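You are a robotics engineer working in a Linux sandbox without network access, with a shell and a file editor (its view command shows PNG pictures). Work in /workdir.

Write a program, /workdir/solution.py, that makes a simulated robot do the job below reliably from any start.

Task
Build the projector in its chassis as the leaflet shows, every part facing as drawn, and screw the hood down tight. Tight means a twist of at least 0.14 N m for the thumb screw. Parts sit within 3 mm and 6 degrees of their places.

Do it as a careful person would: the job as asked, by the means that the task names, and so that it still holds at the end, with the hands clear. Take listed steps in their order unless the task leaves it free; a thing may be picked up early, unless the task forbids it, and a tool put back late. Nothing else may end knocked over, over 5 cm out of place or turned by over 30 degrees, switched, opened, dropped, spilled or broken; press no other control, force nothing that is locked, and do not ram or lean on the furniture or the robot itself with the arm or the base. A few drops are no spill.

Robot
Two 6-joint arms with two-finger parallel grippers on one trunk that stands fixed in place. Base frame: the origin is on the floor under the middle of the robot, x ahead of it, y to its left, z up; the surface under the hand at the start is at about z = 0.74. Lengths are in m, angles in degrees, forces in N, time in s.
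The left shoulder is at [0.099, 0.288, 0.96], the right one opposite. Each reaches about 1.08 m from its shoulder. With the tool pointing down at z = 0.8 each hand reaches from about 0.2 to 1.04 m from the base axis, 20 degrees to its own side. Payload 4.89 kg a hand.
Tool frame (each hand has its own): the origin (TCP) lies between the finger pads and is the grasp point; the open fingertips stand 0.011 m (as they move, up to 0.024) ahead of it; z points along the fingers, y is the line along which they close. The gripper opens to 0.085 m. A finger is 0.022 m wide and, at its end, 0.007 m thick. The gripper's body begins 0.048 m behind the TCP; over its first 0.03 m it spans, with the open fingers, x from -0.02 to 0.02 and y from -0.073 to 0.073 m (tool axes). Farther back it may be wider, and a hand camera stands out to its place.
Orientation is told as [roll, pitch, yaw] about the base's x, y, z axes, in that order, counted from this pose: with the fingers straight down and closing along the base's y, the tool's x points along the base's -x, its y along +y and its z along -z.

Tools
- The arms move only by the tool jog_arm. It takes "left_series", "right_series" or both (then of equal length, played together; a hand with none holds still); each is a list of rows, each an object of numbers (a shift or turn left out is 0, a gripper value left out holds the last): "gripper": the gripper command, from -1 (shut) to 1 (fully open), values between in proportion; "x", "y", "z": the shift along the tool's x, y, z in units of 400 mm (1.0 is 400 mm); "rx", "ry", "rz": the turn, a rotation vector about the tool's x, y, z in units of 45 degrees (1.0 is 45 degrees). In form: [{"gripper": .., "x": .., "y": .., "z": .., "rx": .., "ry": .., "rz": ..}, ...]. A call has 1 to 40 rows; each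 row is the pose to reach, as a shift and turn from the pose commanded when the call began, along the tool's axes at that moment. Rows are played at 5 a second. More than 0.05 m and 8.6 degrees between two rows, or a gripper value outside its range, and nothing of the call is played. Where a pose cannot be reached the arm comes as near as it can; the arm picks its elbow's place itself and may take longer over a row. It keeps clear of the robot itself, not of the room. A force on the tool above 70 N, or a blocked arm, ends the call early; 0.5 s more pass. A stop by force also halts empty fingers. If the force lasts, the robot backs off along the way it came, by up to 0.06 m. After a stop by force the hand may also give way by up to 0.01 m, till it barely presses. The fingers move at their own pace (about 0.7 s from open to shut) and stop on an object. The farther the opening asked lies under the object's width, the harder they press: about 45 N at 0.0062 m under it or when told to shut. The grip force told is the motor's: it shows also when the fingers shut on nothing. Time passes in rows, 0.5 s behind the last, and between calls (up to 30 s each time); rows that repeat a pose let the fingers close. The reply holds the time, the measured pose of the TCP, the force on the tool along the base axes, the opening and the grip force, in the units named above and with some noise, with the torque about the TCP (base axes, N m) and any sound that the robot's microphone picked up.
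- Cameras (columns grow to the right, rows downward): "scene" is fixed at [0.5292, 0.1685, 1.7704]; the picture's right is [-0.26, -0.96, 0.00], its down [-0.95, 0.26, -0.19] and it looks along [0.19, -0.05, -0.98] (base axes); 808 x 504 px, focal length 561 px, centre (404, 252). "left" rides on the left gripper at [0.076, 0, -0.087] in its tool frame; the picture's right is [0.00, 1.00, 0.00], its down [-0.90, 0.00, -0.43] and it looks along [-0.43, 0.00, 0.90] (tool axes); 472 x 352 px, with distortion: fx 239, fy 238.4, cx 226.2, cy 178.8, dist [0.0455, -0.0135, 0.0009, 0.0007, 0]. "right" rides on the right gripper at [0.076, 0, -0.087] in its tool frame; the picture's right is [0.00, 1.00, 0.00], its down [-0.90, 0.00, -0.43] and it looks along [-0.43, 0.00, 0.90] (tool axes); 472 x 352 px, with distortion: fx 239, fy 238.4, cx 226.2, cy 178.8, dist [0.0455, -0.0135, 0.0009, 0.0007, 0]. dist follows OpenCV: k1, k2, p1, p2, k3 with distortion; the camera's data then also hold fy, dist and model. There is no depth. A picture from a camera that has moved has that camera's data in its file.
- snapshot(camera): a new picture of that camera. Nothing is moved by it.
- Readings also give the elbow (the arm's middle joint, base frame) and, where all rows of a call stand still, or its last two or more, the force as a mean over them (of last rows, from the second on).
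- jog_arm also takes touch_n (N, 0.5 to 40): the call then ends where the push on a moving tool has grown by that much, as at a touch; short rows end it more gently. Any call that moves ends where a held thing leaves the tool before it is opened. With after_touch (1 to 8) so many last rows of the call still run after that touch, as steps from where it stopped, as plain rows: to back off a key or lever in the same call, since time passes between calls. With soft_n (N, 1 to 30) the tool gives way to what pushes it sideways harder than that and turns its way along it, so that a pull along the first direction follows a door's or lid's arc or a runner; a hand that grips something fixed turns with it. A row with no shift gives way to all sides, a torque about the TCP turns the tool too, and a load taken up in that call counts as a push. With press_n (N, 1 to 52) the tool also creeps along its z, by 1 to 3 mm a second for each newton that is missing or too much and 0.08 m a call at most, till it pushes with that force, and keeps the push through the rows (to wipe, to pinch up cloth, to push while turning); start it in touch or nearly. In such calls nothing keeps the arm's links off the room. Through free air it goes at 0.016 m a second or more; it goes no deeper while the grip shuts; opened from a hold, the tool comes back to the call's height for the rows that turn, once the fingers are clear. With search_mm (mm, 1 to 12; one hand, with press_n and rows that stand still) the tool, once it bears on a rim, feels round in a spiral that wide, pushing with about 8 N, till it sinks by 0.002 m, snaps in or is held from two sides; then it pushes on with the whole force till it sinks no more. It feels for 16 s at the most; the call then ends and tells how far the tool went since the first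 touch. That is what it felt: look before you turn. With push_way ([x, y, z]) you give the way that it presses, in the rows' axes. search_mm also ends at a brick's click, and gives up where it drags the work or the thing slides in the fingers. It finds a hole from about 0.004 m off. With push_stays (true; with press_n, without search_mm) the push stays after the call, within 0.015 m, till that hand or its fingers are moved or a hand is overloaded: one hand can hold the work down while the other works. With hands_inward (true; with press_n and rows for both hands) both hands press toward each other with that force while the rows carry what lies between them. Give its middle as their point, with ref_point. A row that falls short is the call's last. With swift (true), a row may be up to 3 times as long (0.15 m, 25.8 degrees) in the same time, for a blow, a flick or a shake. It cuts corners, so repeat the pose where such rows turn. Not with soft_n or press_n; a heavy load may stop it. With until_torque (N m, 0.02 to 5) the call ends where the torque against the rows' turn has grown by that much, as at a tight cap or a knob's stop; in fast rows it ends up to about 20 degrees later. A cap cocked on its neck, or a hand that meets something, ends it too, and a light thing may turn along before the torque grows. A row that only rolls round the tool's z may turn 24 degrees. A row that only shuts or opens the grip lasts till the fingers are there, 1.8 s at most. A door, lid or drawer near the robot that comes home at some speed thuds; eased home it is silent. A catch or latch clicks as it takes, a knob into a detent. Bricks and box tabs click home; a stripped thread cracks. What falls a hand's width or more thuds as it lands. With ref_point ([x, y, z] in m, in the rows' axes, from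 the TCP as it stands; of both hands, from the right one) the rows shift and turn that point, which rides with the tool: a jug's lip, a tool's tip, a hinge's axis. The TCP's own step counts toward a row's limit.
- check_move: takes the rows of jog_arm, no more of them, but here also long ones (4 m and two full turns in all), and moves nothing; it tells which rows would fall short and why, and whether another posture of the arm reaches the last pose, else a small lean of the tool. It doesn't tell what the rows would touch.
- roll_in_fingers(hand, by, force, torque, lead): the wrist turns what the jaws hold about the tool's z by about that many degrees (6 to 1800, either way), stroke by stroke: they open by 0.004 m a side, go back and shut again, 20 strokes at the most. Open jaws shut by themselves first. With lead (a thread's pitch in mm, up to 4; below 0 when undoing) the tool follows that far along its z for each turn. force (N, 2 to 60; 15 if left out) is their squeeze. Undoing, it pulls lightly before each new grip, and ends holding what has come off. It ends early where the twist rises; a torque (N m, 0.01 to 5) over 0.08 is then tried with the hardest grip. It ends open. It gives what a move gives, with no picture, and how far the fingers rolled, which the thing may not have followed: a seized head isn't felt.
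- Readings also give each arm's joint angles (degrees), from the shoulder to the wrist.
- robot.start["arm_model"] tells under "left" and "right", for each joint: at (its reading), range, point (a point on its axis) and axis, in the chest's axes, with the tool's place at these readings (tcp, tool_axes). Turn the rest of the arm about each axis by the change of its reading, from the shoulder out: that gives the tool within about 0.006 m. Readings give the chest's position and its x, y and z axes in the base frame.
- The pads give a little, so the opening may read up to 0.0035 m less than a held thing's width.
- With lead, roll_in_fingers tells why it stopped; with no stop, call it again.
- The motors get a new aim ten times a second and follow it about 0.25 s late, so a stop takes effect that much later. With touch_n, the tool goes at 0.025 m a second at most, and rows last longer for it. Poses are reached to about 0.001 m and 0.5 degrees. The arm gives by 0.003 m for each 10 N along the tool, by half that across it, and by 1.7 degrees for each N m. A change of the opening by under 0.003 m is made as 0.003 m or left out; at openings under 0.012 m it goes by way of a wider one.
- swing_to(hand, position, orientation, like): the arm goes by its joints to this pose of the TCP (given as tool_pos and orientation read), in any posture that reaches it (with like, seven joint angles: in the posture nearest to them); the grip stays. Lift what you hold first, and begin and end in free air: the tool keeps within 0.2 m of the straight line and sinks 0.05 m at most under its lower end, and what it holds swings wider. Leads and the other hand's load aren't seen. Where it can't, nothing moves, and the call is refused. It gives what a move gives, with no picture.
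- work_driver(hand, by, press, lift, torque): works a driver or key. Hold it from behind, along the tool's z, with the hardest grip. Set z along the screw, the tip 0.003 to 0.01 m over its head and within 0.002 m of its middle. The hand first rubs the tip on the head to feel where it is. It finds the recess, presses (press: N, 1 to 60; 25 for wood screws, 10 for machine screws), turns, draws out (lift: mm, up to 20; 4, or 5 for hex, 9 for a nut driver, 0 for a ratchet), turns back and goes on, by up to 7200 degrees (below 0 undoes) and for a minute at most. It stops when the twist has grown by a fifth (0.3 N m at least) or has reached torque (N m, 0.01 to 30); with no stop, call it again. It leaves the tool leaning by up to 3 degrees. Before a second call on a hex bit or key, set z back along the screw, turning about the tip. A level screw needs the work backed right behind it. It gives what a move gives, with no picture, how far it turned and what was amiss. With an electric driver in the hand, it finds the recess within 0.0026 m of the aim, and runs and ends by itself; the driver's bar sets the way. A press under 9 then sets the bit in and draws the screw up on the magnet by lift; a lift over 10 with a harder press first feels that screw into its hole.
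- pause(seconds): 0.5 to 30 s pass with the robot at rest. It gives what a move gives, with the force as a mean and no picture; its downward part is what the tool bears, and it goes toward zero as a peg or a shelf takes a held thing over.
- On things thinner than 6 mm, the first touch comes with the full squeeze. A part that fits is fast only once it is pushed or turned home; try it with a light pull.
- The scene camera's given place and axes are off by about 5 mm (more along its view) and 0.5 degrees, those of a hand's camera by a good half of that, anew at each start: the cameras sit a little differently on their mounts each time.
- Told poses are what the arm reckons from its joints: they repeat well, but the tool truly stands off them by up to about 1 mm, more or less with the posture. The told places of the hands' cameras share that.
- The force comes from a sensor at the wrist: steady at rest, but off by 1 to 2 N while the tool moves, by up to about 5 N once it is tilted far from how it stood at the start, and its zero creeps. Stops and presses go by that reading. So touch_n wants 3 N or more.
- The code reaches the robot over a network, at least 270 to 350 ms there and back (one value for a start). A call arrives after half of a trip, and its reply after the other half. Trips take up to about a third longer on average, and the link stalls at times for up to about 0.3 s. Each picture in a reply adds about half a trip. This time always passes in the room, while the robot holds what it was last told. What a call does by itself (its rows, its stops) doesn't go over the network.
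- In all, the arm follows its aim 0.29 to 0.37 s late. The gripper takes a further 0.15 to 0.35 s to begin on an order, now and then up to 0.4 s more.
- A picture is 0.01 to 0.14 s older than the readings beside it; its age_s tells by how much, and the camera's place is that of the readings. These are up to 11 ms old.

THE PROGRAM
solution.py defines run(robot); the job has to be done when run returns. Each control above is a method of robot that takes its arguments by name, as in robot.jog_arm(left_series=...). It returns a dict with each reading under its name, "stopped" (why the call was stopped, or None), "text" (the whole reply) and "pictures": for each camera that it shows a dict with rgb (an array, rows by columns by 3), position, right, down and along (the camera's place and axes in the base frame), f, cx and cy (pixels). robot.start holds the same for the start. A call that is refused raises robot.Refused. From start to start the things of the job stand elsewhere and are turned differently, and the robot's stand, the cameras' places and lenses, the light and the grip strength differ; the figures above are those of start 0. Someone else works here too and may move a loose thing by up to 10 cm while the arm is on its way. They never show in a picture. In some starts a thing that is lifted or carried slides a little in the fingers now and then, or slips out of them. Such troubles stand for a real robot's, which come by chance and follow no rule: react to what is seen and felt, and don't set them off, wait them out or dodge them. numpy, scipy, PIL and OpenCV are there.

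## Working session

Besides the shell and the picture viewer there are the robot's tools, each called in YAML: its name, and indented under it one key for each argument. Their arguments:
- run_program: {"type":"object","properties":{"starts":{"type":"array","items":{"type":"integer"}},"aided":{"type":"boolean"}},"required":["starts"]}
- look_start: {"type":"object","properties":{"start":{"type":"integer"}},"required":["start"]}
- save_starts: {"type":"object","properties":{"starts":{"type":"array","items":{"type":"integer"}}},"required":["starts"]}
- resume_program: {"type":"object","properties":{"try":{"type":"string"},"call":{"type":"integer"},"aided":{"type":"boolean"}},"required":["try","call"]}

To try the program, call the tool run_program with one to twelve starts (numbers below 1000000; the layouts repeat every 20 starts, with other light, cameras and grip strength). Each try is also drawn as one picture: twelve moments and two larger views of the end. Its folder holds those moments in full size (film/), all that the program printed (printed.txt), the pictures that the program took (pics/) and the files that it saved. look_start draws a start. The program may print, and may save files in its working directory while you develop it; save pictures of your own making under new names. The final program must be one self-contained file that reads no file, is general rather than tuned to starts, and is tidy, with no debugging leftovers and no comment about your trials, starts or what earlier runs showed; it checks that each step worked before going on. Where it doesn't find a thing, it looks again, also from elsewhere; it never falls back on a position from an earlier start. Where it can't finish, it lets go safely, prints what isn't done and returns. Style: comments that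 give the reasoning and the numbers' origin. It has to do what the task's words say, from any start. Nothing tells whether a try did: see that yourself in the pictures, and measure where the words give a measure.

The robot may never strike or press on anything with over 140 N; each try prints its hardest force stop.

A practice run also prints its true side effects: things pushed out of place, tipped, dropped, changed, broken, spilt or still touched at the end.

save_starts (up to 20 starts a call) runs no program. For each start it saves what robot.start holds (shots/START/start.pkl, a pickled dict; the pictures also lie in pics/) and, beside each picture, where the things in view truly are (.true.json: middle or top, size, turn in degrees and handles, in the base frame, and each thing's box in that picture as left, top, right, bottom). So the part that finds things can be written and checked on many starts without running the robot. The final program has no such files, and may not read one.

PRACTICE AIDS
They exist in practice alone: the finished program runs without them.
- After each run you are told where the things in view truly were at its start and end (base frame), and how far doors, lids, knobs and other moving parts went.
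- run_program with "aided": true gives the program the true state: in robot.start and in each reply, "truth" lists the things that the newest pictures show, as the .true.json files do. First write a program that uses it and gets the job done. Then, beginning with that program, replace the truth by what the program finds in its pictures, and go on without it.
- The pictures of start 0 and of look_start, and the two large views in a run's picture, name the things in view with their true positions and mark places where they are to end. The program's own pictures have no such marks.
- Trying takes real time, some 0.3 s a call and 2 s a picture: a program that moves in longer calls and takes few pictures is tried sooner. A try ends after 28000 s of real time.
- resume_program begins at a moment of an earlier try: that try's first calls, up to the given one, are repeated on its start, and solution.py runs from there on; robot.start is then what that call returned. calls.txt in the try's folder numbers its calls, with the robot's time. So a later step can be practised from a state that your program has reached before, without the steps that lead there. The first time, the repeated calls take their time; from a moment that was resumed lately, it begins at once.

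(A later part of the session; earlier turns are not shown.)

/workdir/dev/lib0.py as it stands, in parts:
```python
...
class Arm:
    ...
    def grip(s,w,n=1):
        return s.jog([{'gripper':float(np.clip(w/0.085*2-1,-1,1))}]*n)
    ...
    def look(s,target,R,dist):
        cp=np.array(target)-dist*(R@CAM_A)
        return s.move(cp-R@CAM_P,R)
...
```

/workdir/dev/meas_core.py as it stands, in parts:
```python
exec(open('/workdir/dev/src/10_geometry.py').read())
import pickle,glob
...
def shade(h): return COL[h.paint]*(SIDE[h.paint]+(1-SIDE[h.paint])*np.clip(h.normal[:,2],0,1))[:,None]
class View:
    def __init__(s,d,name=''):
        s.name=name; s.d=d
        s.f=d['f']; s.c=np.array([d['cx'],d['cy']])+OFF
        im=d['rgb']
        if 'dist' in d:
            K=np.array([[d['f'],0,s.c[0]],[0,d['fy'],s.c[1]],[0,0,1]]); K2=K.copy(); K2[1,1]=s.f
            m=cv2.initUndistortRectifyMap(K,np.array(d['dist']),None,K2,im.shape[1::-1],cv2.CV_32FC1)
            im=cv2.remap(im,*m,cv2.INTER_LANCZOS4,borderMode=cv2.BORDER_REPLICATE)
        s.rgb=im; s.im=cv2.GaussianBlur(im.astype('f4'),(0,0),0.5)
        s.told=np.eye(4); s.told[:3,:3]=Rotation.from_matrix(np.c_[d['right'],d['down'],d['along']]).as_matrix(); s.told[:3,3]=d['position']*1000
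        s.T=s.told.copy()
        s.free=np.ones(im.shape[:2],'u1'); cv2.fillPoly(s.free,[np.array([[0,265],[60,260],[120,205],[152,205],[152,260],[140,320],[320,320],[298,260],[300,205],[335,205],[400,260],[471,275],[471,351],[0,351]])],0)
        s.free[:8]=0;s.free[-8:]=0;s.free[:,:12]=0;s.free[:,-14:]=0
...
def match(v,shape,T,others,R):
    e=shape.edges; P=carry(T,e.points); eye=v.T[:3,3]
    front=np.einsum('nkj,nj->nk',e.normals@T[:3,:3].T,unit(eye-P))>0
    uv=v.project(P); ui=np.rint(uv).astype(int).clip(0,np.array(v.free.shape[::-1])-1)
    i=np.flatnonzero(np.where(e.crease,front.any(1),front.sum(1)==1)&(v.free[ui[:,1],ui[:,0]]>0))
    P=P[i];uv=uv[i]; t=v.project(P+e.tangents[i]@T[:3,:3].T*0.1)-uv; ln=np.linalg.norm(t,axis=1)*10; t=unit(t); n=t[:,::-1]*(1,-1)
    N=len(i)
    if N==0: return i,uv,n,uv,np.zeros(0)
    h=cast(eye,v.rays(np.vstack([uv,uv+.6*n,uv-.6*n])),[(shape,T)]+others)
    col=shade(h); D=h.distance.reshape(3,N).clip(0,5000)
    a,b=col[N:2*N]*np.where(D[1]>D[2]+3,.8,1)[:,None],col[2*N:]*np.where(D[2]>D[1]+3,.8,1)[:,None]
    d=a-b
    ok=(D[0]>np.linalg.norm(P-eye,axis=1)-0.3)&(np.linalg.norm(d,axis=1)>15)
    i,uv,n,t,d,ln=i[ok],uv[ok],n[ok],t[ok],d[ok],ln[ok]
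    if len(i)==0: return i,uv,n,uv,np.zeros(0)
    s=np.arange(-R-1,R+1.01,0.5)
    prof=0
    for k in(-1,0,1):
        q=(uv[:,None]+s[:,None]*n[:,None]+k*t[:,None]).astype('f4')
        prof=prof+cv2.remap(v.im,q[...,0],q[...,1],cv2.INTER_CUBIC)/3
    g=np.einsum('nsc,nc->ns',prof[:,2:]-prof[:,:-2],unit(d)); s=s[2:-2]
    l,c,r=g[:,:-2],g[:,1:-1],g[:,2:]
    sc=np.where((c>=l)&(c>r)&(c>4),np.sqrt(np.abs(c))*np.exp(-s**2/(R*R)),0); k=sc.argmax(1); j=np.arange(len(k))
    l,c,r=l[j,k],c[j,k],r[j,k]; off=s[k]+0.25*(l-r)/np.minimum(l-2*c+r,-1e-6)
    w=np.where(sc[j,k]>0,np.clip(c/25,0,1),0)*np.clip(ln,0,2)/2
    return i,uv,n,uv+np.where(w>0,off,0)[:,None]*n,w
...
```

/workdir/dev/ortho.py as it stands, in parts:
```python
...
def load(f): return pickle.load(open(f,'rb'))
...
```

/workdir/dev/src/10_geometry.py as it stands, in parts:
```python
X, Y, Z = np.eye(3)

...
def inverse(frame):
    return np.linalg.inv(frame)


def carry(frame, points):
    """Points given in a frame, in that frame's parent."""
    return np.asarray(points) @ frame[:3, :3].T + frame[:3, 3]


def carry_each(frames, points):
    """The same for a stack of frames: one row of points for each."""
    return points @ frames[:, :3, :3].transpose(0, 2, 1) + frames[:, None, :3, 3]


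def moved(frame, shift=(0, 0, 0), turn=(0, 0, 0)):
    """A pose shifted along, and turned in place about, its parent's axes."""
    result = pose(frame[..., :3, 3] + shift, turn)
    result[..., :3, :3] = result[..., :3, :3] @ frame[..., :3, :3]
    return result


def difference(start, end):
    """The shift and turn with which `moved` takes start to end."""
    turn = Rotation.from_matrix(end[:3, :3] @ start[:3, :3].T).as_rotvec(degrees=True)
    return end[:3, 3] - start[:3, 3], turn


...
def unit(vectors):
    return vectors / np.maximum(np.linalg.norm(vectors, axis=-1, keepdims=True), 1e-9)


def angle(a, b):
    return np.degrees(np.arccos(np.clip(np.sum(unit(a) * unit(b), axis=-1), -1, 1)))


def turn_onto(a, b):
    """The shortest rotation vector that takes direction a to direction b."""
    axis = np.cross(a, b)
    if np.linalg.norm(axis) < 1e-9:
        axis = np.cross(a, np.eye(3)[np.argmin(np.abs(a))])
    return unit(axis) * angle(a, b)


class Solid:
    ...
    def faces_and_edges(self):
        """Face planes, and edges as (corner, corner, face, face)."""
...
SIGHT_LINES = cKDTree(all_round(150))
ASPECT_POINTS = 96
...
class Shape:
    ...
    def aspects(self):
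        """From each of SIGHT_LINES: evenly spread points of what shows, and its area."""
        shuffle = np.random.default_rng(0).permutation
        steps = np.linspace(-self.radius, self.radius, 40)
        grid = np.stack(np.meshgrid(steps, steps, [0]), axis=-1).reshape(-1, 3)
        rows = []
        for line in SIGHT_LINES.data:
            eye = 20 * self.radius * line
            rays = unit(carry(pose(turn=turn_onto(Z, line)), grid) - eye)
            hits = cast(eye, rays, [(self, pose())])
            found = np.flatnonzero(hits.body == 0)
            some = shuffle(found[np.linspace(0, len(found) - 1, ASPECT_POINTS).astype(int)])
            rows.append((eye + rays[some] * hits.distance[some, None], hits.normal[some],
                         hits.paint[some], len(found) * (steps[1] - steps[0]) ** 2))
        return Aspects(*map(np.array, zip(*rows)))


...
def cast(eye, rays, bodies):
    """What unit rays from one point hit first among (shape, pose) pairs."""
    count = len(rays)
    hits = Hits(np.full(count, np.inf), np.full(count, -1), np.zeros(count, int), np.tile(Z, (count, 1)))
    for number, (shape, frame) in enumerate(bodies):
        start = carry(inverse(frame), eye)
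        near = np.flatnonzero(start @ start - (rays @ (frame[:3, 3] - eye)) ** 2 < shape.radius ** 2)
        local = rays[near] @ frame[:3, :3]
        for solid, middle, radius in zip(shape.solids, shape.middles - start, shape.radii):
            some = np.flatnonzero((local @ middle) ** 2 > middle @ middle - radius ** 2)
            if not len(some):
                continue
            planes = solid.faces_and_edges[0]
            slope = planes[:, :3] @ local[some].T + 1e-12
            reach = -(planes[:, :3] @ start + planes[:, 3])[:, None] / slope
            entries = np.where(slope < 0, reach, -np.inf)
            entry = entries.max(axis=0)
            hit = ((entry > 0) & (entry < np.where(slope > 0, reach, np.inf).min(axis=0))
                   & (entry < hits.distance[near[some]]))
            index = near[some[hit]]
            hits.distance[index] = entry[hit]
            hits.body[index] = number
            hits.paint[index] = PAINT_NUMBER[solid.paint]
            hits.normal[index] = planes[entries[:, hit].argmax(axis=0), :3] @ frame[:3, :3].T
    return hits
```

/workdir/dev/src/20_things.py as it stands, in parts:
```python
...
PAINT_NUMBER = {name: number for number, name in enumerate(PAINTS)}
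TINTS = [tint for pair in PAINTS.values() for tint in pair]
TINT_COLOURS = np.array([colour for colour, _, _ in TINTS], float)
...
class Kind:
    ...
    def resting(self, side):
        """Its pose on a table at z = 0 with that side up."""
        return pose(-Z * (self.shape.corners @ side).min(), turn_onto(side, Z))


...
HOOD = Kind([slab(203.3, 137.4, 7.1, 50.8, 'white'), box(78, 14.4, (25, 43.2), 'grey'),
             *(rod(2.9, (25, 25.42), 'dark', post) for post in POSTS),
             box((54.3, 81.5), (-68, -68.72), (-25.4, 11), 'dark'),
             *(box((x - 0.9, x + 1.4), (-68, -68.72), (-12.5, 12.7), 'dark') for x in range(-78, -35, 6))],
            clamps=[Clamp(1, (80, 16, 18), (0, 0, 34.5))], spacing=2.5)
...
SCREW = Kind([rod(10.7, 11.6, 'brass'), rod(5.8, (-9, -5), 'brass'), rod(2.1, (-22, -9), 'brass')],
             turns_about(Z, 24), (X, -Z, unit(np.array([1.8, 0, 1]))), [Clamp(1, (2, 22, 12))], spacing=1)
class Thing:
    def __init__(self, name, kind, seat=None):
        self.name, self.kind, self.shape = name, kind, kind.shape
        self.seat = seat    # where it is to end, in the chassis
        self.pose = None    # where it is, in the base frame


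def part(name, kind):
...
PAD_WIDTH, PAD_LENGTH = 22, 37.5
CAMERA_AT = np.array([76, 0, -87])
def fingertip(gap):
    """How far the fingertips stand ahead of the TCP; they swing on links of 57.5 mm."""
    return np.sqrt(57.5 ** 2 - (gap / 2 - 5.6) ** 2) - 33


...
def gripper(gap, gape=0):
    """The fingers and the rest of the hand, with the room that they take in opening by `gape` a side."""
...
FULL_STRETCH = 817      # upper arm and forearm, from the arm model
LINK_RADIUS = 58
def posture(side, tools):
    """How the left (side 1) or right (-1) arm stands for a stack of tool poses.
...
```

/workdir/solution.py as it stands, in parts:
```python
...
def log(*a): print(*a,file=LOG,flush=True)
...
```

```bash
cd /workdir/dev/src; python - <<'EOF'
s=open('10_geometry.py').read()
s=s.replace('''        local = rays[near] @ frame[:3, :3]
''','''        if not len(near):
            continue
        local = rays[near] @ frame[:3, :3]
''')
open('10_geometry.py','w').write(s)
EOF
cat > 30_vision.py <<'EOF'
# ---------------------------------------------------------------------------
# Finding a known shape in pictures
# ---------------------------------------------------------------------------

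def looks(colours):
    """Brightness and two hues as logarithms; the 15 keeps the grain of dark pixels in bounds."""
    mix = np.array([[1 / 3, 0.7, -0.4], [1 / 3, 0, 0.8], [1 / 3, -0.7, -0.4]], 'f4')
    return np.log(np.asarray(colours, 'f4') + 15) @ mix


TINT_LOOKS = looks(TINT_COLOURS)
TINT_SCATTER = np.array([(bright, hue, hue) for _, bright, hue in TINTS], 'f4')
TINT_PEAK = -np.log(TINT_SCATTER).sum(axis=1)


def tint_of(paint, upness):
    return 2 * paint + (upness < 0.5)


def likelihood(seen, tint):
    """The log density of these looks on that tint, with wide tails for shadows and glints."""
    off = (seen - TINT_LOOKS[tint]) / TINT_SCATTER[tint]
    return TINT_PEAK[tint] - 4 * np.log1p(np.einsum('...i,...i', off, off) / 5)


def vote(with_thing, without):
    """From -1 to 1: how much better a pixel is explained with a thing than without it.

    Without it, something that isn't known yet could still be there; hence the lower bound.
    """
    return np.clip((with_thing - np.maximum(without, 1)) / 3, -1, 1)


class View:
    """A picture of a hand's camera, freed of distortion, colour cast and exposure."""

    def __init__(self, picture, arm):
        self.arm, self.tool, self.hand = arm, arm.pose, gripper(round(arm.gap)).in_view
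        axes = Rotation.from_matrix(np.c_[picture['right'], picture['down'], picture['along']])
        self.told = pose(1000 * np.array(picture['position']), axes.as_rotvec(degrees=True))
        # The told centre counts from the corner of the first pixel, OpenCV from its middle.
        self.focal, self.centre = picture['f'], np.array([picture['cx'], picture['cy']]) - 0.5
        self.size = np.array(picture['rgb'].shape[1::-1])
        lens, ideal = (np.array([[self.focal, 0, self.centre[0]], [0, fy, self.centre[1]], [0, 0, 1]])
                       for fy in (picture.get('fy', self.focal), self.focal))
        maps = cv2.initUndistortRectifyMap(lens, np.array(picture.get('dist', np.zeros(5))), None, ideal,
                                           tuple(self.size), cv2.CV_32FC1)
        rgb = cv2.remap(picture['rgb'], *maps, cv2.INTER_LANCZOS4, borderMode=cv2.BORDER_REPLICATE)
        bluish = np.linalg.norm((looks(rgb) - TINT_LOOKS[2 * PAINT_NUMBER['table']])[..., 1:], axis=2) < 0.12
        if bluish.mean() > 0.05:
            arm.gain = TINT_COLOURS[2 * PAINT_NUMBER['table']] / np.median(rgb[bluish], axis=0)
        self.rgb = cv2.GaussianBlur((rgb * arm.gain).astype('f4'), (0, 0), 0.5)
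        self.looks = looks(self.rgb)

    @property
    def pose(self):
        return self.told @ self.arm.mount

    @property
    def eye(self):
        return self.pose[:3, 3]

    def project(self, points):
        local = carry(inverse(self.pose), points)
        return local[..., :2] / np.maximum(local[..., 2:], 1) * self.focal + self.centre

    def rays(self, pixels):
        return unit(np.c_[(pixels - self.centre) / self.focal, np.ones(len(pixels))]) @ self.pose[:3, :3].T

    def cast(self, pixels, bodies):
        return cast(self.eye, self.rays(pixels), bodies + [(self.hand, self.tool)])

    def at(self, layer, pixels):
        """A picture-sized array's values at these pixels, or at the border nearest to them."""
        column, row = np.moveaxis(np.clip(pixels + 0.5, 0, self.size - 1).astype(int), -1, 0)
        return layer[row, column]

    def grid(self):
        """The middles of the picture's blocks of 2 x 2 pixels."""
        return np.stack(np.meshgrid(*(np.arange(0.5, n, 2) for n in self.size)), axis=-1).reshape(-1, 2)

    def spread(self, values):
        """Values for `grid` as a picture-sized array."""
        return values.reshape(-1, (self.size[0] + 1) // 2).repeat(2, axis=0).repeat(2, axis=1)

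    @cached_property
    def clear(self):
        """How far each pixel sees before the hand, with a margin, is in the way; 0 at the border."""
        clear = cv2.erode(self.spread(self.cast(self.grid(), []).distance).astype('f4'), np.ones((9, 9)))
        clear[:6] = clear[-6:] = clear[:, :10] = clear[:, -12:] = 0
        return clear

    def table_points(self, level):
        """Places at that level where the picture shows a patch of bare table."""
        bare = likelihood(self.looks, 2 * PAINT_NUMBER['table']) > 4
        rows, columns = np.nonzero(cv2.morphologyEx(bare.astype('u1'), cv2.MORPH_OPEN, np.ones((15, 15))))
        rays = self.rays(np.c_[columns, rows][::7])
        rays = rays[rays[:, 2] < -0.6]
        return self.eye + rays * (level - self.eye[2]) / rays[:, 2:]


class Outline:
    """The edges of a shape that a view should show, with the step of colour across each."""

    def __init__(self, view, shape, frame, others):
        self.view, self.shape = view, shape
        edges = shape.edges
        points = carry(frame, edges.points)
        distance = np.linalg.norm(view.eye - points, axis=1)
        facing = np.einsum('nkj,nj->nk', edges.normals @ frame[:3, :3].T, view.eye - points) > 0
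        self.index = np.flatnonzero(np.where(edges.crease, facing.any(axis=1), facing.sum(axis=1) == 1)
                                    & (view.at(view.clear, view.project(points)) > distance))
        _, pixels, across, _ = self.drawn(frame)
        hits = view.cast(np.vstack([pixels, pixels + 0.6 * across, pixels - 0.6 * across]),
                         [(shape, frame)] + others)
        up = np.clip(hits.normal[:, 2:], 0, 1)
        colours = up * TINT_COLOURS[2 * hits.paint] + (1 - up) * TINT_COLOURS[2 * hits.paint + 1]
        on, ahead, behind = np.split(hits.distance, 3)
        _, colour_ahead, colour_behind = np.split(colours, 3)
        # Whatever lies beyond an edge is a little in its shade.
        step = (colour_ahead * np.where(ahead > behind + 3, 0.8, 1)[:, None]
                - colour_behind * np.where(behind > ahead + 3, 0.8, 1)[:, None])
        shows = (on > distance[self.index] - 0.3) & (np.linalg.norm(step, axis=1) > 15)
        self.index, self.step = self.index[shows], step[shows]

    def drawn(self, frame):
        """The edge points, their pixels, the direction across the edge there, and its length in pixels."""
        edges = self.shape.edges
        points = carry(frame, edges.points[self.index])
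        pixels = self.view.project(points)
        along = self.view.project(points + 0.1 * edges.tangents[self.index] @ frame[:3, :3].T) - pixels
        return (points, pixels, unit(along)[:, ::-1] * (1, -1),
                10 * self.shape.spacing * np.linalg.norm(along, axis=1))

    def find(self, pixels, across, reach):
        """How many pixels off the expected step really lies, and how plain it is (0 to 1)."""
        offsets = np.arange(-reach - 1, reach + 1.1, 0.5)
        line = pixels[:, None] + offsets[:, None] * across[:, None]
        beside = across[:, None, ::-1] * (1, -1)
        profile = np.mean([cv2.remap(self.view.rgb, (line + k * beside).astype('f4'), None, cv2.INTER_CUBIC)
                           for k in (-1, 0, 1)], axis=0)
        slope = np.einsum('nsc,nc->ns', profile[:, 2:] - profile[:, :-2], unit(self.step))
        before, here, after, offsets = slope[:, :-2], slope[:, 1:-1], slope[:, 2:], offsets[2:-2]
        # Grain alone gives slopes of up to 3 levels a pixel.
        merit = np.where((here >= before) & (here > after) & (here > 3),
                         np.sqrt(np.abs(here)) * np.exp(-(offsets / reach) ** 2), 0)
        best = np.arange(len(merit)), merit.argmax(axis=1)
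        before, here, after = before[best], here[best], after[best]
        # A parabola through three samples gives the fraction of a pixel.
        offset = offsets[best[1]] + 0.25 * (before - after) / np.minimum(before - 2 * here + after, -1e-6)
        found = merit[best] > 0
        return np.where(found, offset, reach), np.where(found, np.clip(here / 20, 0, 1), 0)


FROM_AFAR, FROM_NEAR = (8, 4, 2), (3, 1.5)


def fit(shape, guess, views, others, doubt, reaches=FROM_NEAR, mount_of=None):
    """The pose near a guess at which the shape's edges lie on those of the pictures.

    `doubt` is how far the guess may be off in x, y, z and in the turns about them. Edges are
    sought within each of `reaches` (pixels) in turn. With `mount_of`, the way that arm's camera
    sits on its hand is corrected along with the pose.
    """
    frame = guess
    stiffness = np.r_[doubt, np.full(6, 3 if mount_of else 1e-6)] ** -2.0
    for reach in reaches:
        outlines = [o for o in (Outline(view, shape, frame, others) for view in views) if len(o.index)]
        for _ in range(3):
            normal = np.diag(stiffness)
            pull = -stiffness * np.concatenate([*difference(guess, frame), np.zeros(6)])
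            for outline in outlines:
                camera = outline.view.pose
                points, pixels, across, length = outline.drawn(frame)
                offset, plain = outline.find(pixels, across, reach)
                local = carry(inverse(camera), points)
                in_camera = (np.c_[across, -np.sum(across * local[:, :2], axis=1) / local[:, 2]]
                             * outline.view.focal / local[:, 2:])
                in_base = in_camera @ camera[:3, :3].T
                slopes = np.c_[in_base, np.radians(np.cross(points - frame[:3, 3], in_base)),
                               -in_camera, -np.radians(np.cross(local, in_camera))]
                # Neighbouring pixels err together: eight of them count as one measurement.
                weight = plain * length / 8 / (1 + (3 * offset / reach) ** 2)
                normal += slopes.T @ (slopes * weight[:, None])
                pull += slopes.T @ (weight * offset)
            step = np.linalg.solve(normal, pull)
            frame = moved(frame, step[:3], step[3:6])
            if mount_of:
                mount_of.mount = mount_of.mount @ pose(step[6:9], step[9:])
    return frame


class Sighting:
    """How well each of some views bears out that a shape has a certain pose."""

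    def __init__(self, shape, frame, views, others):
        self.pose = frame
        self.area, self.colour, self.length, self.edges = np.array(
            [(*self.by_colour(view, shape, others), *self.by_edges(view, shape, others)) for view in views]).T
        # An edge counts like a strip of colour 4 mm wide, for or against.
        self.score = self.area @ self.colour + 4 * self.length @ (2 * self.edges - 1)

    def by_colour(self, view, shape, others):
        """The area that should show, and its mean vote."""
        corners = np.clip(view.project(carry(self.pose, shape.corners)), 0, view.size - 1)
        low, high = corners.min(axis=0), corners.max(axis=0)
        pixels = np.stack(np.meshgrid(*np.linspace(low, high, 50).T), axis=-1).reshape(-1, 2)
        own, rest = cast(view.eye, view.rays(pixels), [(shape, self.pose)]), view.cast(pixels, others)
        shows = own.distance < np.minimum(rest.distance + 2, view.at(view.clear, pixels))
        if not shows.any():
            return 0, 0
        seen = view.at(view.looks, pixels)
        votes = vote(*(likelihood(seen, tint_of(hits.paint, hits.normal[:, 2])) for hits in (own, rest)))
        depth = own.distance[shows] * (view.rays(pixels[shows]) @ view.pose[:3, 2])
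        return np.prod((high - low) / 49) * np.sum((depth / view.focal) ** 2), votes[shows].mean()

    def by_edges(self, view, shape, others):
        """The length of edge that should show, and the share of it that does."""
        outline = Outline(view, shape, self.pose, others)
        if not len(outline.index):
            return 0, 0
        _, pixels, across, length = outline.drawn(self.pose)
        offset, _ = outline.find(pixels, across, 3)
        # Faint edges may get lost in a blurred picture, so they weigh less.
        weight = length * np.minimum(np.linalg.norm(outline.step, axis=1) / 60, 1)
        millimetres = np.linalg.norm(view.eye - self.pose[:3, 3]) / view.focal
        return weight.sum() * millimetres, np.average(1 / (1 + (offset / 1.2) ** 4), weights=weight + 1e-9)


class Search:
    """Rough poses of a thing by colour alone: many are drawn by lot, the best climb to their peaks."""

    def __init__(self, kind, views, others, level):
        self.kind, self.views, self.level = kind, views, level
        self.backdrops = []
        for view in views:
            hits = view.cast(view.grid(), others)
            explained = likelihood(view.looks, view.spread(tint_of(hits.paint, hits.normal[:, 2])))
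            # Beyond the table any colour may turn up, so nothing there counts as a sign.
            explained[view.spread(hits.body < 0)] = 5
            self.backdrops.append((explained, np.minimum(view.spread(hits.distance) + 3, view.clear)))

    def scores(self, frames, points=ASPECT_POINTS, least=-1):
        """The sum of the votes over the area that the thing would cover, none counted under `least`."""
        aspects = self.kind.shape.aspects
        total = np.zeros(len(frames))
        for view, (explained, free) in zip(self.views, self.backdrops):
            towards = np.einsum('ni,nij->nj', unit(view.eye - frames[:, :3, 3]), frames[:, :3, :3])
            aspect = SIGHT_LINES.query(towards)[1]
            places = carry_each(frames, aspects.points[aspect, :points])
            pixels = view.project(places)
            upness = np.einsum('npj,nj->np', aspects.normals[aspect, :points], frames[:, 2, :3])
            own = likelihood(view.at(view.looks, pixels), tint_of(aspects.paints[aspect, :points], upness))
            shows = np.linalg.norm(places - view.eye, axis=2) < view.at(free, pixels)
            votes = np.maximum(vote(own, view.at(explained, pixels)), least)
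            total += aspects.area[aspect] * np.mean(votes * shows, axis=1)
        return total

    def draw(self, places, upright):
        """A pose over each place: resting on the table or, unless upright, maybe on something or askew."""
        count = len(places)
        rests = np.array([self.kind.resting(side) for side in self.kind.sides[:1 if upright else None]])
        frames = (pose(np.c_[places[:, :2], np.full(count, self.level)], np.outer(LOT.uniform(0, 360, count), Z))
                  @ LOT.choice(rests, count))
        if upright:
            return frames
        raised = LOT.random((count, 1)) < 0.5
        return self.above_table(moved(frames, raised * LOT.uniform(0, 60, (count, 1)) * Z,
                                      raised * LOT.normal(0, 15, (count, 3))))

    def above_table(self, frames):
        lowest = (frames[:, 2, :3] @ self.kind.shape.corners.T).min(axis=1)
        frames[:, 2, 3] = np.maximum(frames[:, 2, 3], self.level - lowest)
        return frames

    def best(self, low, high, upright, count):
        """The likeliest poses, unlike each other, between two corners on the table."""
        radius = self.kind.shape.radius
        places = LOT.uniform(low, high, (int(np.clip(20 * np.prod(high - low) / radius ** 2, 2000, 20000)), 2))
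        # A pose drawn by lot fits only in part, so at first its misses count little against it.
        frames = self.draw(places, upright)
        frames = frames[np.argsort(-self.scores(frames, 16, -0.15))]
        near = np.array([frame[:2, 3] for frame in unlike(self.kind, frames[:300], 6, 0.7 * radius, 180)])
        frames = self.draw(near.repeat(400, axis=0) + LOT.normal(0, radius / 5, (400 * len(near), 2)), upright)
        ranks = np.argsort(-self.scores(frames, 32, -0.6).reshape(len(near), -1), axis=1)
        frames = frames[(ranks[:, :12] + 400 * np.arange(len(near))[:, None]).ravel()]
        freedom = np.array([[1, 1, 0], [0, 0, 1]]) if upright else np.ones((2, 3))
        for size in np.geomspace(0.25, 0.04, 8 if upright else 14):
            steps = LOT.normal(0, size, (len(frames), 8, 2, 3)) * freedom * [[0.5 * radius], [45]]
            steps[:, 0] = 0
            steps = steps.reshape(-1, 2, 3)
            brood = self.above_table(moved(frames.repeat(8, axis=0), steps[:, 0], steps[:, 1]))
            scores = self.scores(brood).reshape(-1, 8)
            frames = brood[8 * np.arange(len(frames)) + scores.argmax(axis=1)]
        scores = scores.max(axis=1)
        order = np.argsort(-scores)
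        return unlike(self.kind, frames[order[scores[order] > max(0, 0.3 * scores.max())]], count, radius / 6, 20)


def turn_between(kind, one, other):
    """The angle between two poses of a thing, as far as it can be told."""
    cosines = (np.einsum('ij,nij->n', other[:3, :3], one[:3, :3] @ kind.alike[:, :3, :3]) - 1) / 2
    return np.degrees(np.arccos(np.clip(cosines.max(), -1, 1)))


def unlike(kind, frames, count, distance, turn):
    """The first so many poses that differ from each other by at least that distance or turn."""
    kept = []
    for frame in frames:
        if len(kept) < count and all(np.linalg.norm(frame[:3, 3] - other[:3, 3]) > distance
                                     or turn_between(kind, frame, other) > turn for other in kept):
            kept.append(frame)
    return kept
EOF
sed -i 's/^X, Y, Z = np.eye(3)$/X, Y, Z = np.eye(3)\nLOT = np.random.default_rng(0)/; s/        shuffle = np.random.default_rng(0).permutation\n//' 10_geometry.py
python - <<'EOF'
s=open('10_geometry.py').read()
s=s.replace("        shuffle = np.random.default_rng(0).permutation\n","").replace("some = shuffle(found","some = LOT.permutation(found")
open('10_geometry.py','w').write(s)
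EOF
cat > 40_space.py <<'EOF'
# ---------------------------------------------------------------------------
# Room to move: ways for the hand, places to look from, and grips
# ---------------------------------------------------------------------------

class Setback(Exception):
    """A step didn't go as planned; it can be tried again after a new look."""


# Room kept beside and below the fingers (and their load), and beside and below the rest of the hand.
TIGHT = (2, 0.7), (8, 5)
ROOMY = (4, 3), (12, 10)
TRAVEL = (12, 18), (20, 20)
GAPE = 3    # how far each finger stands off a part, at the least, before and after the grip


class Relief:
    """How high things stand over each square millimetre of the table."""
    CORNER, SIZE = np.array([200, -800]), np.array([1200, 1600])

    def __init__(self, bodies, level, back):
        self.heights = np.full(self.SIZE, level, 'f4')
        self.heights[int(back) - self.CORNER[0]:] = 2000
        self.widened = {}
        for shape, frame in bodies:
            for solid in shape.solids:
                self.add(solid, frame)

    def add(self, solid, frame):
        corners = carry(frame, solid.corners)[:, :2] - self.CORNER
        low, high = np.clip([corners.min(axis=0), corners.max(axis=0) + 1], 0, self.SIZE).astype(int)
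        x, y = np.ogrid[low[0]:high[0], low[1]:high[1]]
        top, bottom = np.inf, -np.inf
        for a, b, c, d in solid.faces_and_edges[0] @ inverse(frame):
            outside = a * (x + self.CORNER[0] + 0.5) + b * (y + self.CORNER[1] + 0.5) + d
            if c > -1e-4:
                top = np.minimum(top, -outside / max(c, 1e-6))
            else:
                bottom = np.maximum(bottom, -outside / c)
        patch = self.heights[low[0]:high[0], low[1]:high[1]]
        np.maximum(patch, np.where(top >= bottom, top, 0), out=patch, casting='unsafe')

    def around(self, points, margin):
        """The greatest height within that margin of each point; wide margins use coarser cells."""
        cell = 1 if margin < 8 else 4
        if margin not in self.widened:
            coarse = cv2.dilate(self.heights, np.ones((cell, cell)), anchor=(0, 0))[::cell, ::cell]
            disc = cv2.getStructuringElement(cv2.MORPH_ELLIPSE, (2 * (margin // cell) + 1,) * 2)
            self.widened[margin] = cv2.dilate(coarse, disc)
        x, y = (np.clip(points[..., i] - self.CORNER[i], 0, self.SIZE[i] - 1).astype(int) // cell for i in (0, 1))
        return self.widened[margin][x, y]

    def lack(self, points, beside, below):
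        """By how much each row of points has to rise to have that room."""
        return np.max(self.around(points, beside) + below - points[..., 2], axis=-1)

    def hand_lack(self, tools, hand, room):
        return np.maximum(*(self.lack(carry_each(tools, shape.skin), *margins)
                            for shape, margins in zip((hand.fingers, hand.body), room)))

    def arm_lack(self, side, tools):
        return self.lack(posture(side, tools).links, LINK_RADIUS + 10, LINK_RADIUS + 10)

    def travel_lack(self, arm, tools):
        """By how much each tool pose has to rise for that arm to pass there as it is now."""
        lack = np.maximum(self.hand_lack(tools, gripper(round(arm.gap)), TRAVEL), self.arm_lack(arm.side, tools))
        if arm.load:
            lack = np.maximum(lack, self.lack(carry_each(tools @ arm.hold, arm.load.shape.skin), *TRAVEL[0]))
        return lack


DOWN = pose(turn=180 * Y)   # the tool with roll, pitch and yaw at zero


def aimed(at, along, spin):
    """The tool spun about the vertical and then leant so that it points along a direction."""
    return pose(at, turn_onto(-Z, along)) @ pose(turn=spin * Z) @ DOWN


def spin_of(tool):
    upright = pose(turn=turn_onto(tool[:3, 2], -Z)) @ tool
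    return np.degrees(np.arctan2(-upright[0, 1], upright[1, 1]))


def route(relief, arm, goal):
    """The lowest way to a goal, straight or bowed toward the robot, that stays over everything."""
    start = arm.pose
    distance = np.linalg.norm(goal[:3, 3] - start[:3, 3])
    short = (spin_of(goal) - spin_of(start) + 180) % 360 - 180
    ways = []
    # The last joint can't pass its stop, so the hand may have to spin the long way round.
    for bow, spin in itertools.product((0, 60, 130, 220), (short, short - np.copysign(360, short))):
        count = int(max((distance + 2 * bow) / 10, (abs(spin) + angle(start[:3, 2], goal[:3, 2])) / 4)) + 2
        blends = [(t, (1 - t) * start + t * goal) for t in np.linspace(0, 1, count)]
        tools = np.array([aimed(blend[:3, 3] - bow * np.sin(np.pi * t) * X, blend[:3, 2], spin_of(start) + t * spin)
                          for t, blend in blends])
        if np.abs(np.diff(posture(arm.side, tools).roll)).max() > 90:
            continue
        lack = np.maximum(relief.travel_lack(arm, tools), 0)
        # Rise once and sink once, and a pose early and late, as the arm cuts corners.
        z = np.pad(tools[:, 2, 3] + lack, 1, mode='edge')
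        tools[:, 2, 3] = np.minimum(np.maximum.accumulate(z)[2:], np.maximum.accumulate(z[::-1])[:1:-1])
        if posture(arm.side, tools).possible[3:].all():
            ways.append((0.3 * bow + lack.max(), tools))
            if lack.max() < 20:
                break
    if not ways:
        raise Setback(f'the {arm.name} hand finds no way to its goal')
    return [*min(ways, key=lambda way: way[0])[1], goal]


def viewpoint(world, arm, thing, frame, earlier, distance):
    """The tool pose from which a thing shows best and most unlike in the earlier views, or None."""
    # The thing should show in the picture's upper middle, which the fingers leave free.
    sight = np.array([-np.sin(np.radians(17)), 0, np.cos(np.radians(17))])
    target = frame[:3, 3]
    choices = np.array(list(itertools.product(range(0, 360, 15), (15, -5, -22), (1, 1.3))))
    tools = (pose(target, np.outer(choices[:, 0], Z)) @ pose(turn=np.outer(choices[:, 1], Y)) @ DOWN
             @ pose(-CAMERA_AT - distance * np.outer(choices[:, 2], sight)))
    relief, stance = world.relief(), posture(arm.side, tools)
    usable = stance.possible & (stance.stretch < FULL_STRETCH - 15) & (relief.travel_lack(arm, tools) <= 0)
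    eyes = carry_each(tools, CAMERA_AT[None])[:, 0]
    novelty = np.min([np.full(len(tools), 60)] + [angle(eyes - target, view.eye - target) for view in earlier], axis=0)
    effort = np.abs(stance.roll - posture(arm.side, arm.pose[None]).roll) / 10
    merit = np.where(usable, novelty - effort - 40 * choices[:, 2] - 0.3 * choices[:, 1], -np.inf)
    shortlist = [i for i in np.argsort(-merit)[:30] if usable[i]]

    def shown(eye):
        aspect = SIGHT_LINES.query(unit(eye - target) @ frame[:3, :3])[1]
        lines = carry(frame, thing.shape.aspects.points[aspect, :32]) - eye
        return np.mean(cast(eye, unit(lines), world.bodies(thing)).distance > np.linalg.norm(lines, axis=1) - 3)

    return tools[max(shortlist, key=lambda i: merit[i] + 60 * shown(eyes[i]))] if shortlist else None


Grips = namedtuple('Grips', 'poses widths costs')


def pad_places(kind, half, along):
    """Where to try the middle of the pad's end on a face: so far aside of its centre, and so far past it."""
    if kind is SCREW:
        return [(0, depth) for depth in (1, 3, 5)]
    depths = list(range(-16, 13, 4))
    # A flat part needs the pad's leading corner to come within a millimetre of the table.
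    return [(aside, depth) for aside in (-8, -4, 0, 4, 8) for depth in depths + [
        (half[i] - 1 - PAD_WIDTH / 2 * abs(along[1 - i]) - aside * np.sign(along[i]) * (-along[1], along[0])[i])
        / abs(along[i]) for i in (0, 1) if abs(along[i]) > 0.4 and half[i] < 7]]


@lru_cache(None)
def grips(kind):
    """The ways to hold a thing: tool poses in its frame, each with its width and with a cost for its flaws."""
    found = []
    for clamp, heading in itertools.product(kind.clamps, np.radians(np.arange(0, 360, 15))):
        normal, *face = np.roll(np.eye(3), -clamp.axis, axis=0)
        width, half = clamp.size[clamp.axis], np.array(face) @ clamp.size / 2
        cells = np.stack(np.meshgrid(*(np.arange(0.5 - h, h) for h in half)), axis=-1).reshape(-1, 2)
        along = np.array([np.cos(heading), np.sin(heading)])
        across = np.array([-along[1], along[0]])
        for aside, depth in pad_places(kind, half, along):
            behind = depth - cells @ along
            patch = cells[(behind > 0) & (behind < PAD_LENGTH) & (np.abs(cells @ across - aside) < PAD_WIDTH / 2)]
            if len(patch) < 8 or behind.max() > 48:
                continue
            # The pads resist a twist by the spread of their patch; the weight pulls at its distance.
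            middle = patch.mean(axis=0)
            cost = (clamp.cost + 1.5 / min(np.linalg.norm(patch - middle, axis=1).mean(), 6)
                    + 0.02 * np.linalg.norm(middle) + 0.03 * abs(aside))
            z = along @ face
            for y in (normal, -normal):
                tool = pose(clamp.centre + (aside * across + (depth - fingertip(width)) * along) @ face)
                tool[:3, :3] = np.c_[np.cross(y, z), y, z]
                found.append((tool, width, cost))
    if kind is HOOD:
        # The hood itself is in the way of all but steep grips that end above the foot of its handle.
        found = [grip for grip in found if grip[0][2, 2] < -0.8
                 and carry(grip[0], gripper(grip[1]).fingers.corners)[:, 2].min() > 28]
    return Grips(*map(np.array, zip(*found)))


def way_out(tools):
    """The steepest direction in which open fingers come off what is between them."""
    closing = tools[..., :3, 1]
    return unit(Z - closing[..., 2:] * closing)


def grip_costs(relief, kind, frame, wanted):
    """For the left and the right arm, the cost of each wanted grip on a thing at that pose; else infinity."""
    choice = grips(kind)
    tools = frame @ choice.poses
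    lean, slant = angle(tools[:, :3, 2], -Z), angle(way_out(tools), Z)
    costs = np.full((2, len(tools)), np.inf)
    index = np.flatnonzero(wanted & (lean < 62) & (slant < 40))
    rise = max(40, relief.lack(carry(frame, kind.shape.skin), *TRAVEL[0]))
    for row, side in zip(costs, (1, -1)):
        low, high = (posture(side, pose(lift * Z) @ tools[index]) for lift in (0, rise))
        stretch = np.maximum(low.stretch, high.stretch)
        fine = (low.possible & (np.abs(low.roll) < 165) & (stretch < FULL_STRETCH - 8)
                & (relief.arm_lack(side, tools[index]) <= 0))
        row[index[fine]] = (0.8 * (lean[index] / 45) ** 2 + (slant[index] / 20) ** 2 + 0.2 * (stretch / 800) ** 4)[fine]
    for width in np.unique(choice.widths):
        index = np.flatnonzero(np.isfinite(costs).any(axis=0) & (choice.widths == width))
        hand = gripper(width, GAPE)
        costs[:, index[relief.hand_lack(tools[index], hand, TIGHT) > 0]] = np.inf
        index = index[np.isfinite(costs[:, index]).any(axis=0)]
        costs[:, index[relief.hand_lack(tools[index], hand, ROOMY) > 0]] += 0.4
        # Straight up is free wherever the grip is; a slanting way out has to be checked.
        index = index[slant[index] > 3]
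        for back in (10, 20, 35):
            backed = moved(tools[index], back * way_out(tools[index])) if len(index) else tools[index]
            costs[:, index[relief.hand_lack(backed, hand, TIGHT) > 0]] = np.inf
    return costs


Leg = namedtuple('Leg', 'arm number grip width goal final')
REGRIP_COST = 2.5


def plan(world, thing):
    """The next carry toward a thing's seat: straight there, or to a place on the table to take it anew."""
    kind, choice, relief = thing.kind, grips(thing.kind), world.relief(thing)
    own = choice.costs + thing.mishaps
    start = grip_costs(relief, kind, thing.pose, True) + own
    if not np.isfinite(start).any():
        raise Setback(f'no grip reaches the {thing.name}')
    goals = list(world.chassis.pose @ thing.seat @ kind.alike)
    ends = np.array([grip_costs(relief, kind, goal, np.isfinite(start).any(axis=0)) for goal in goals])
    if (start + ends).min() > start.min() + REGRIP_COST:
        seated = np.min([grip_costs(relief, kind, goal, True) for goal in goals], axis=0)
        stops = world.resting_places(thing)
        # One stop on the way needs only the grips that work at either end; more stops need them all.
        for wanted in (np.isfinite(np.minimum(start, seated)).any(axis=0), own < 1.5):
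            there = np.array([grip_costs(relief, kind, stop, wanted) for stop in stops]).reshape(-1, *start.shape)
            onward = seated
            for _ in range(3):
                remaining = there + REGRIP_COST + (there + own + onward).min(axis=(1, 2), keepdims=True)
                onward = np.minimum(seated, remaining.min(axis=0, initial=np.inf))
            if np.isfinite(start + onward).any():
                break
        goals, ends = goals + stops, np.vstack([ends, remaining])
    if not np.isfinite(start + ends).any():
        raise Setback(f'no grip leads the {thing.name} to its seat')
    goal, arm, number = np.unravel_index(np.argmin(start + ends), ends.shape)
    return Leg(world.arms[arm], number, choice.poses[number], choice.widths[number], goals[goal],
               goal < len(kind.alike))
EOF
python - <<'EOF'
s=open('20_things.py').read()
s=s.replace("""        self.pose = None    # where it is, in the base frame
""","""        self.pose = None    # where it is, in the base frame
        self.mishaps = 0    # what is added to the cost of grips that have failed on it
""")
open('20_things.py','w').write(s)
EOF
```

```text
(no output)
```

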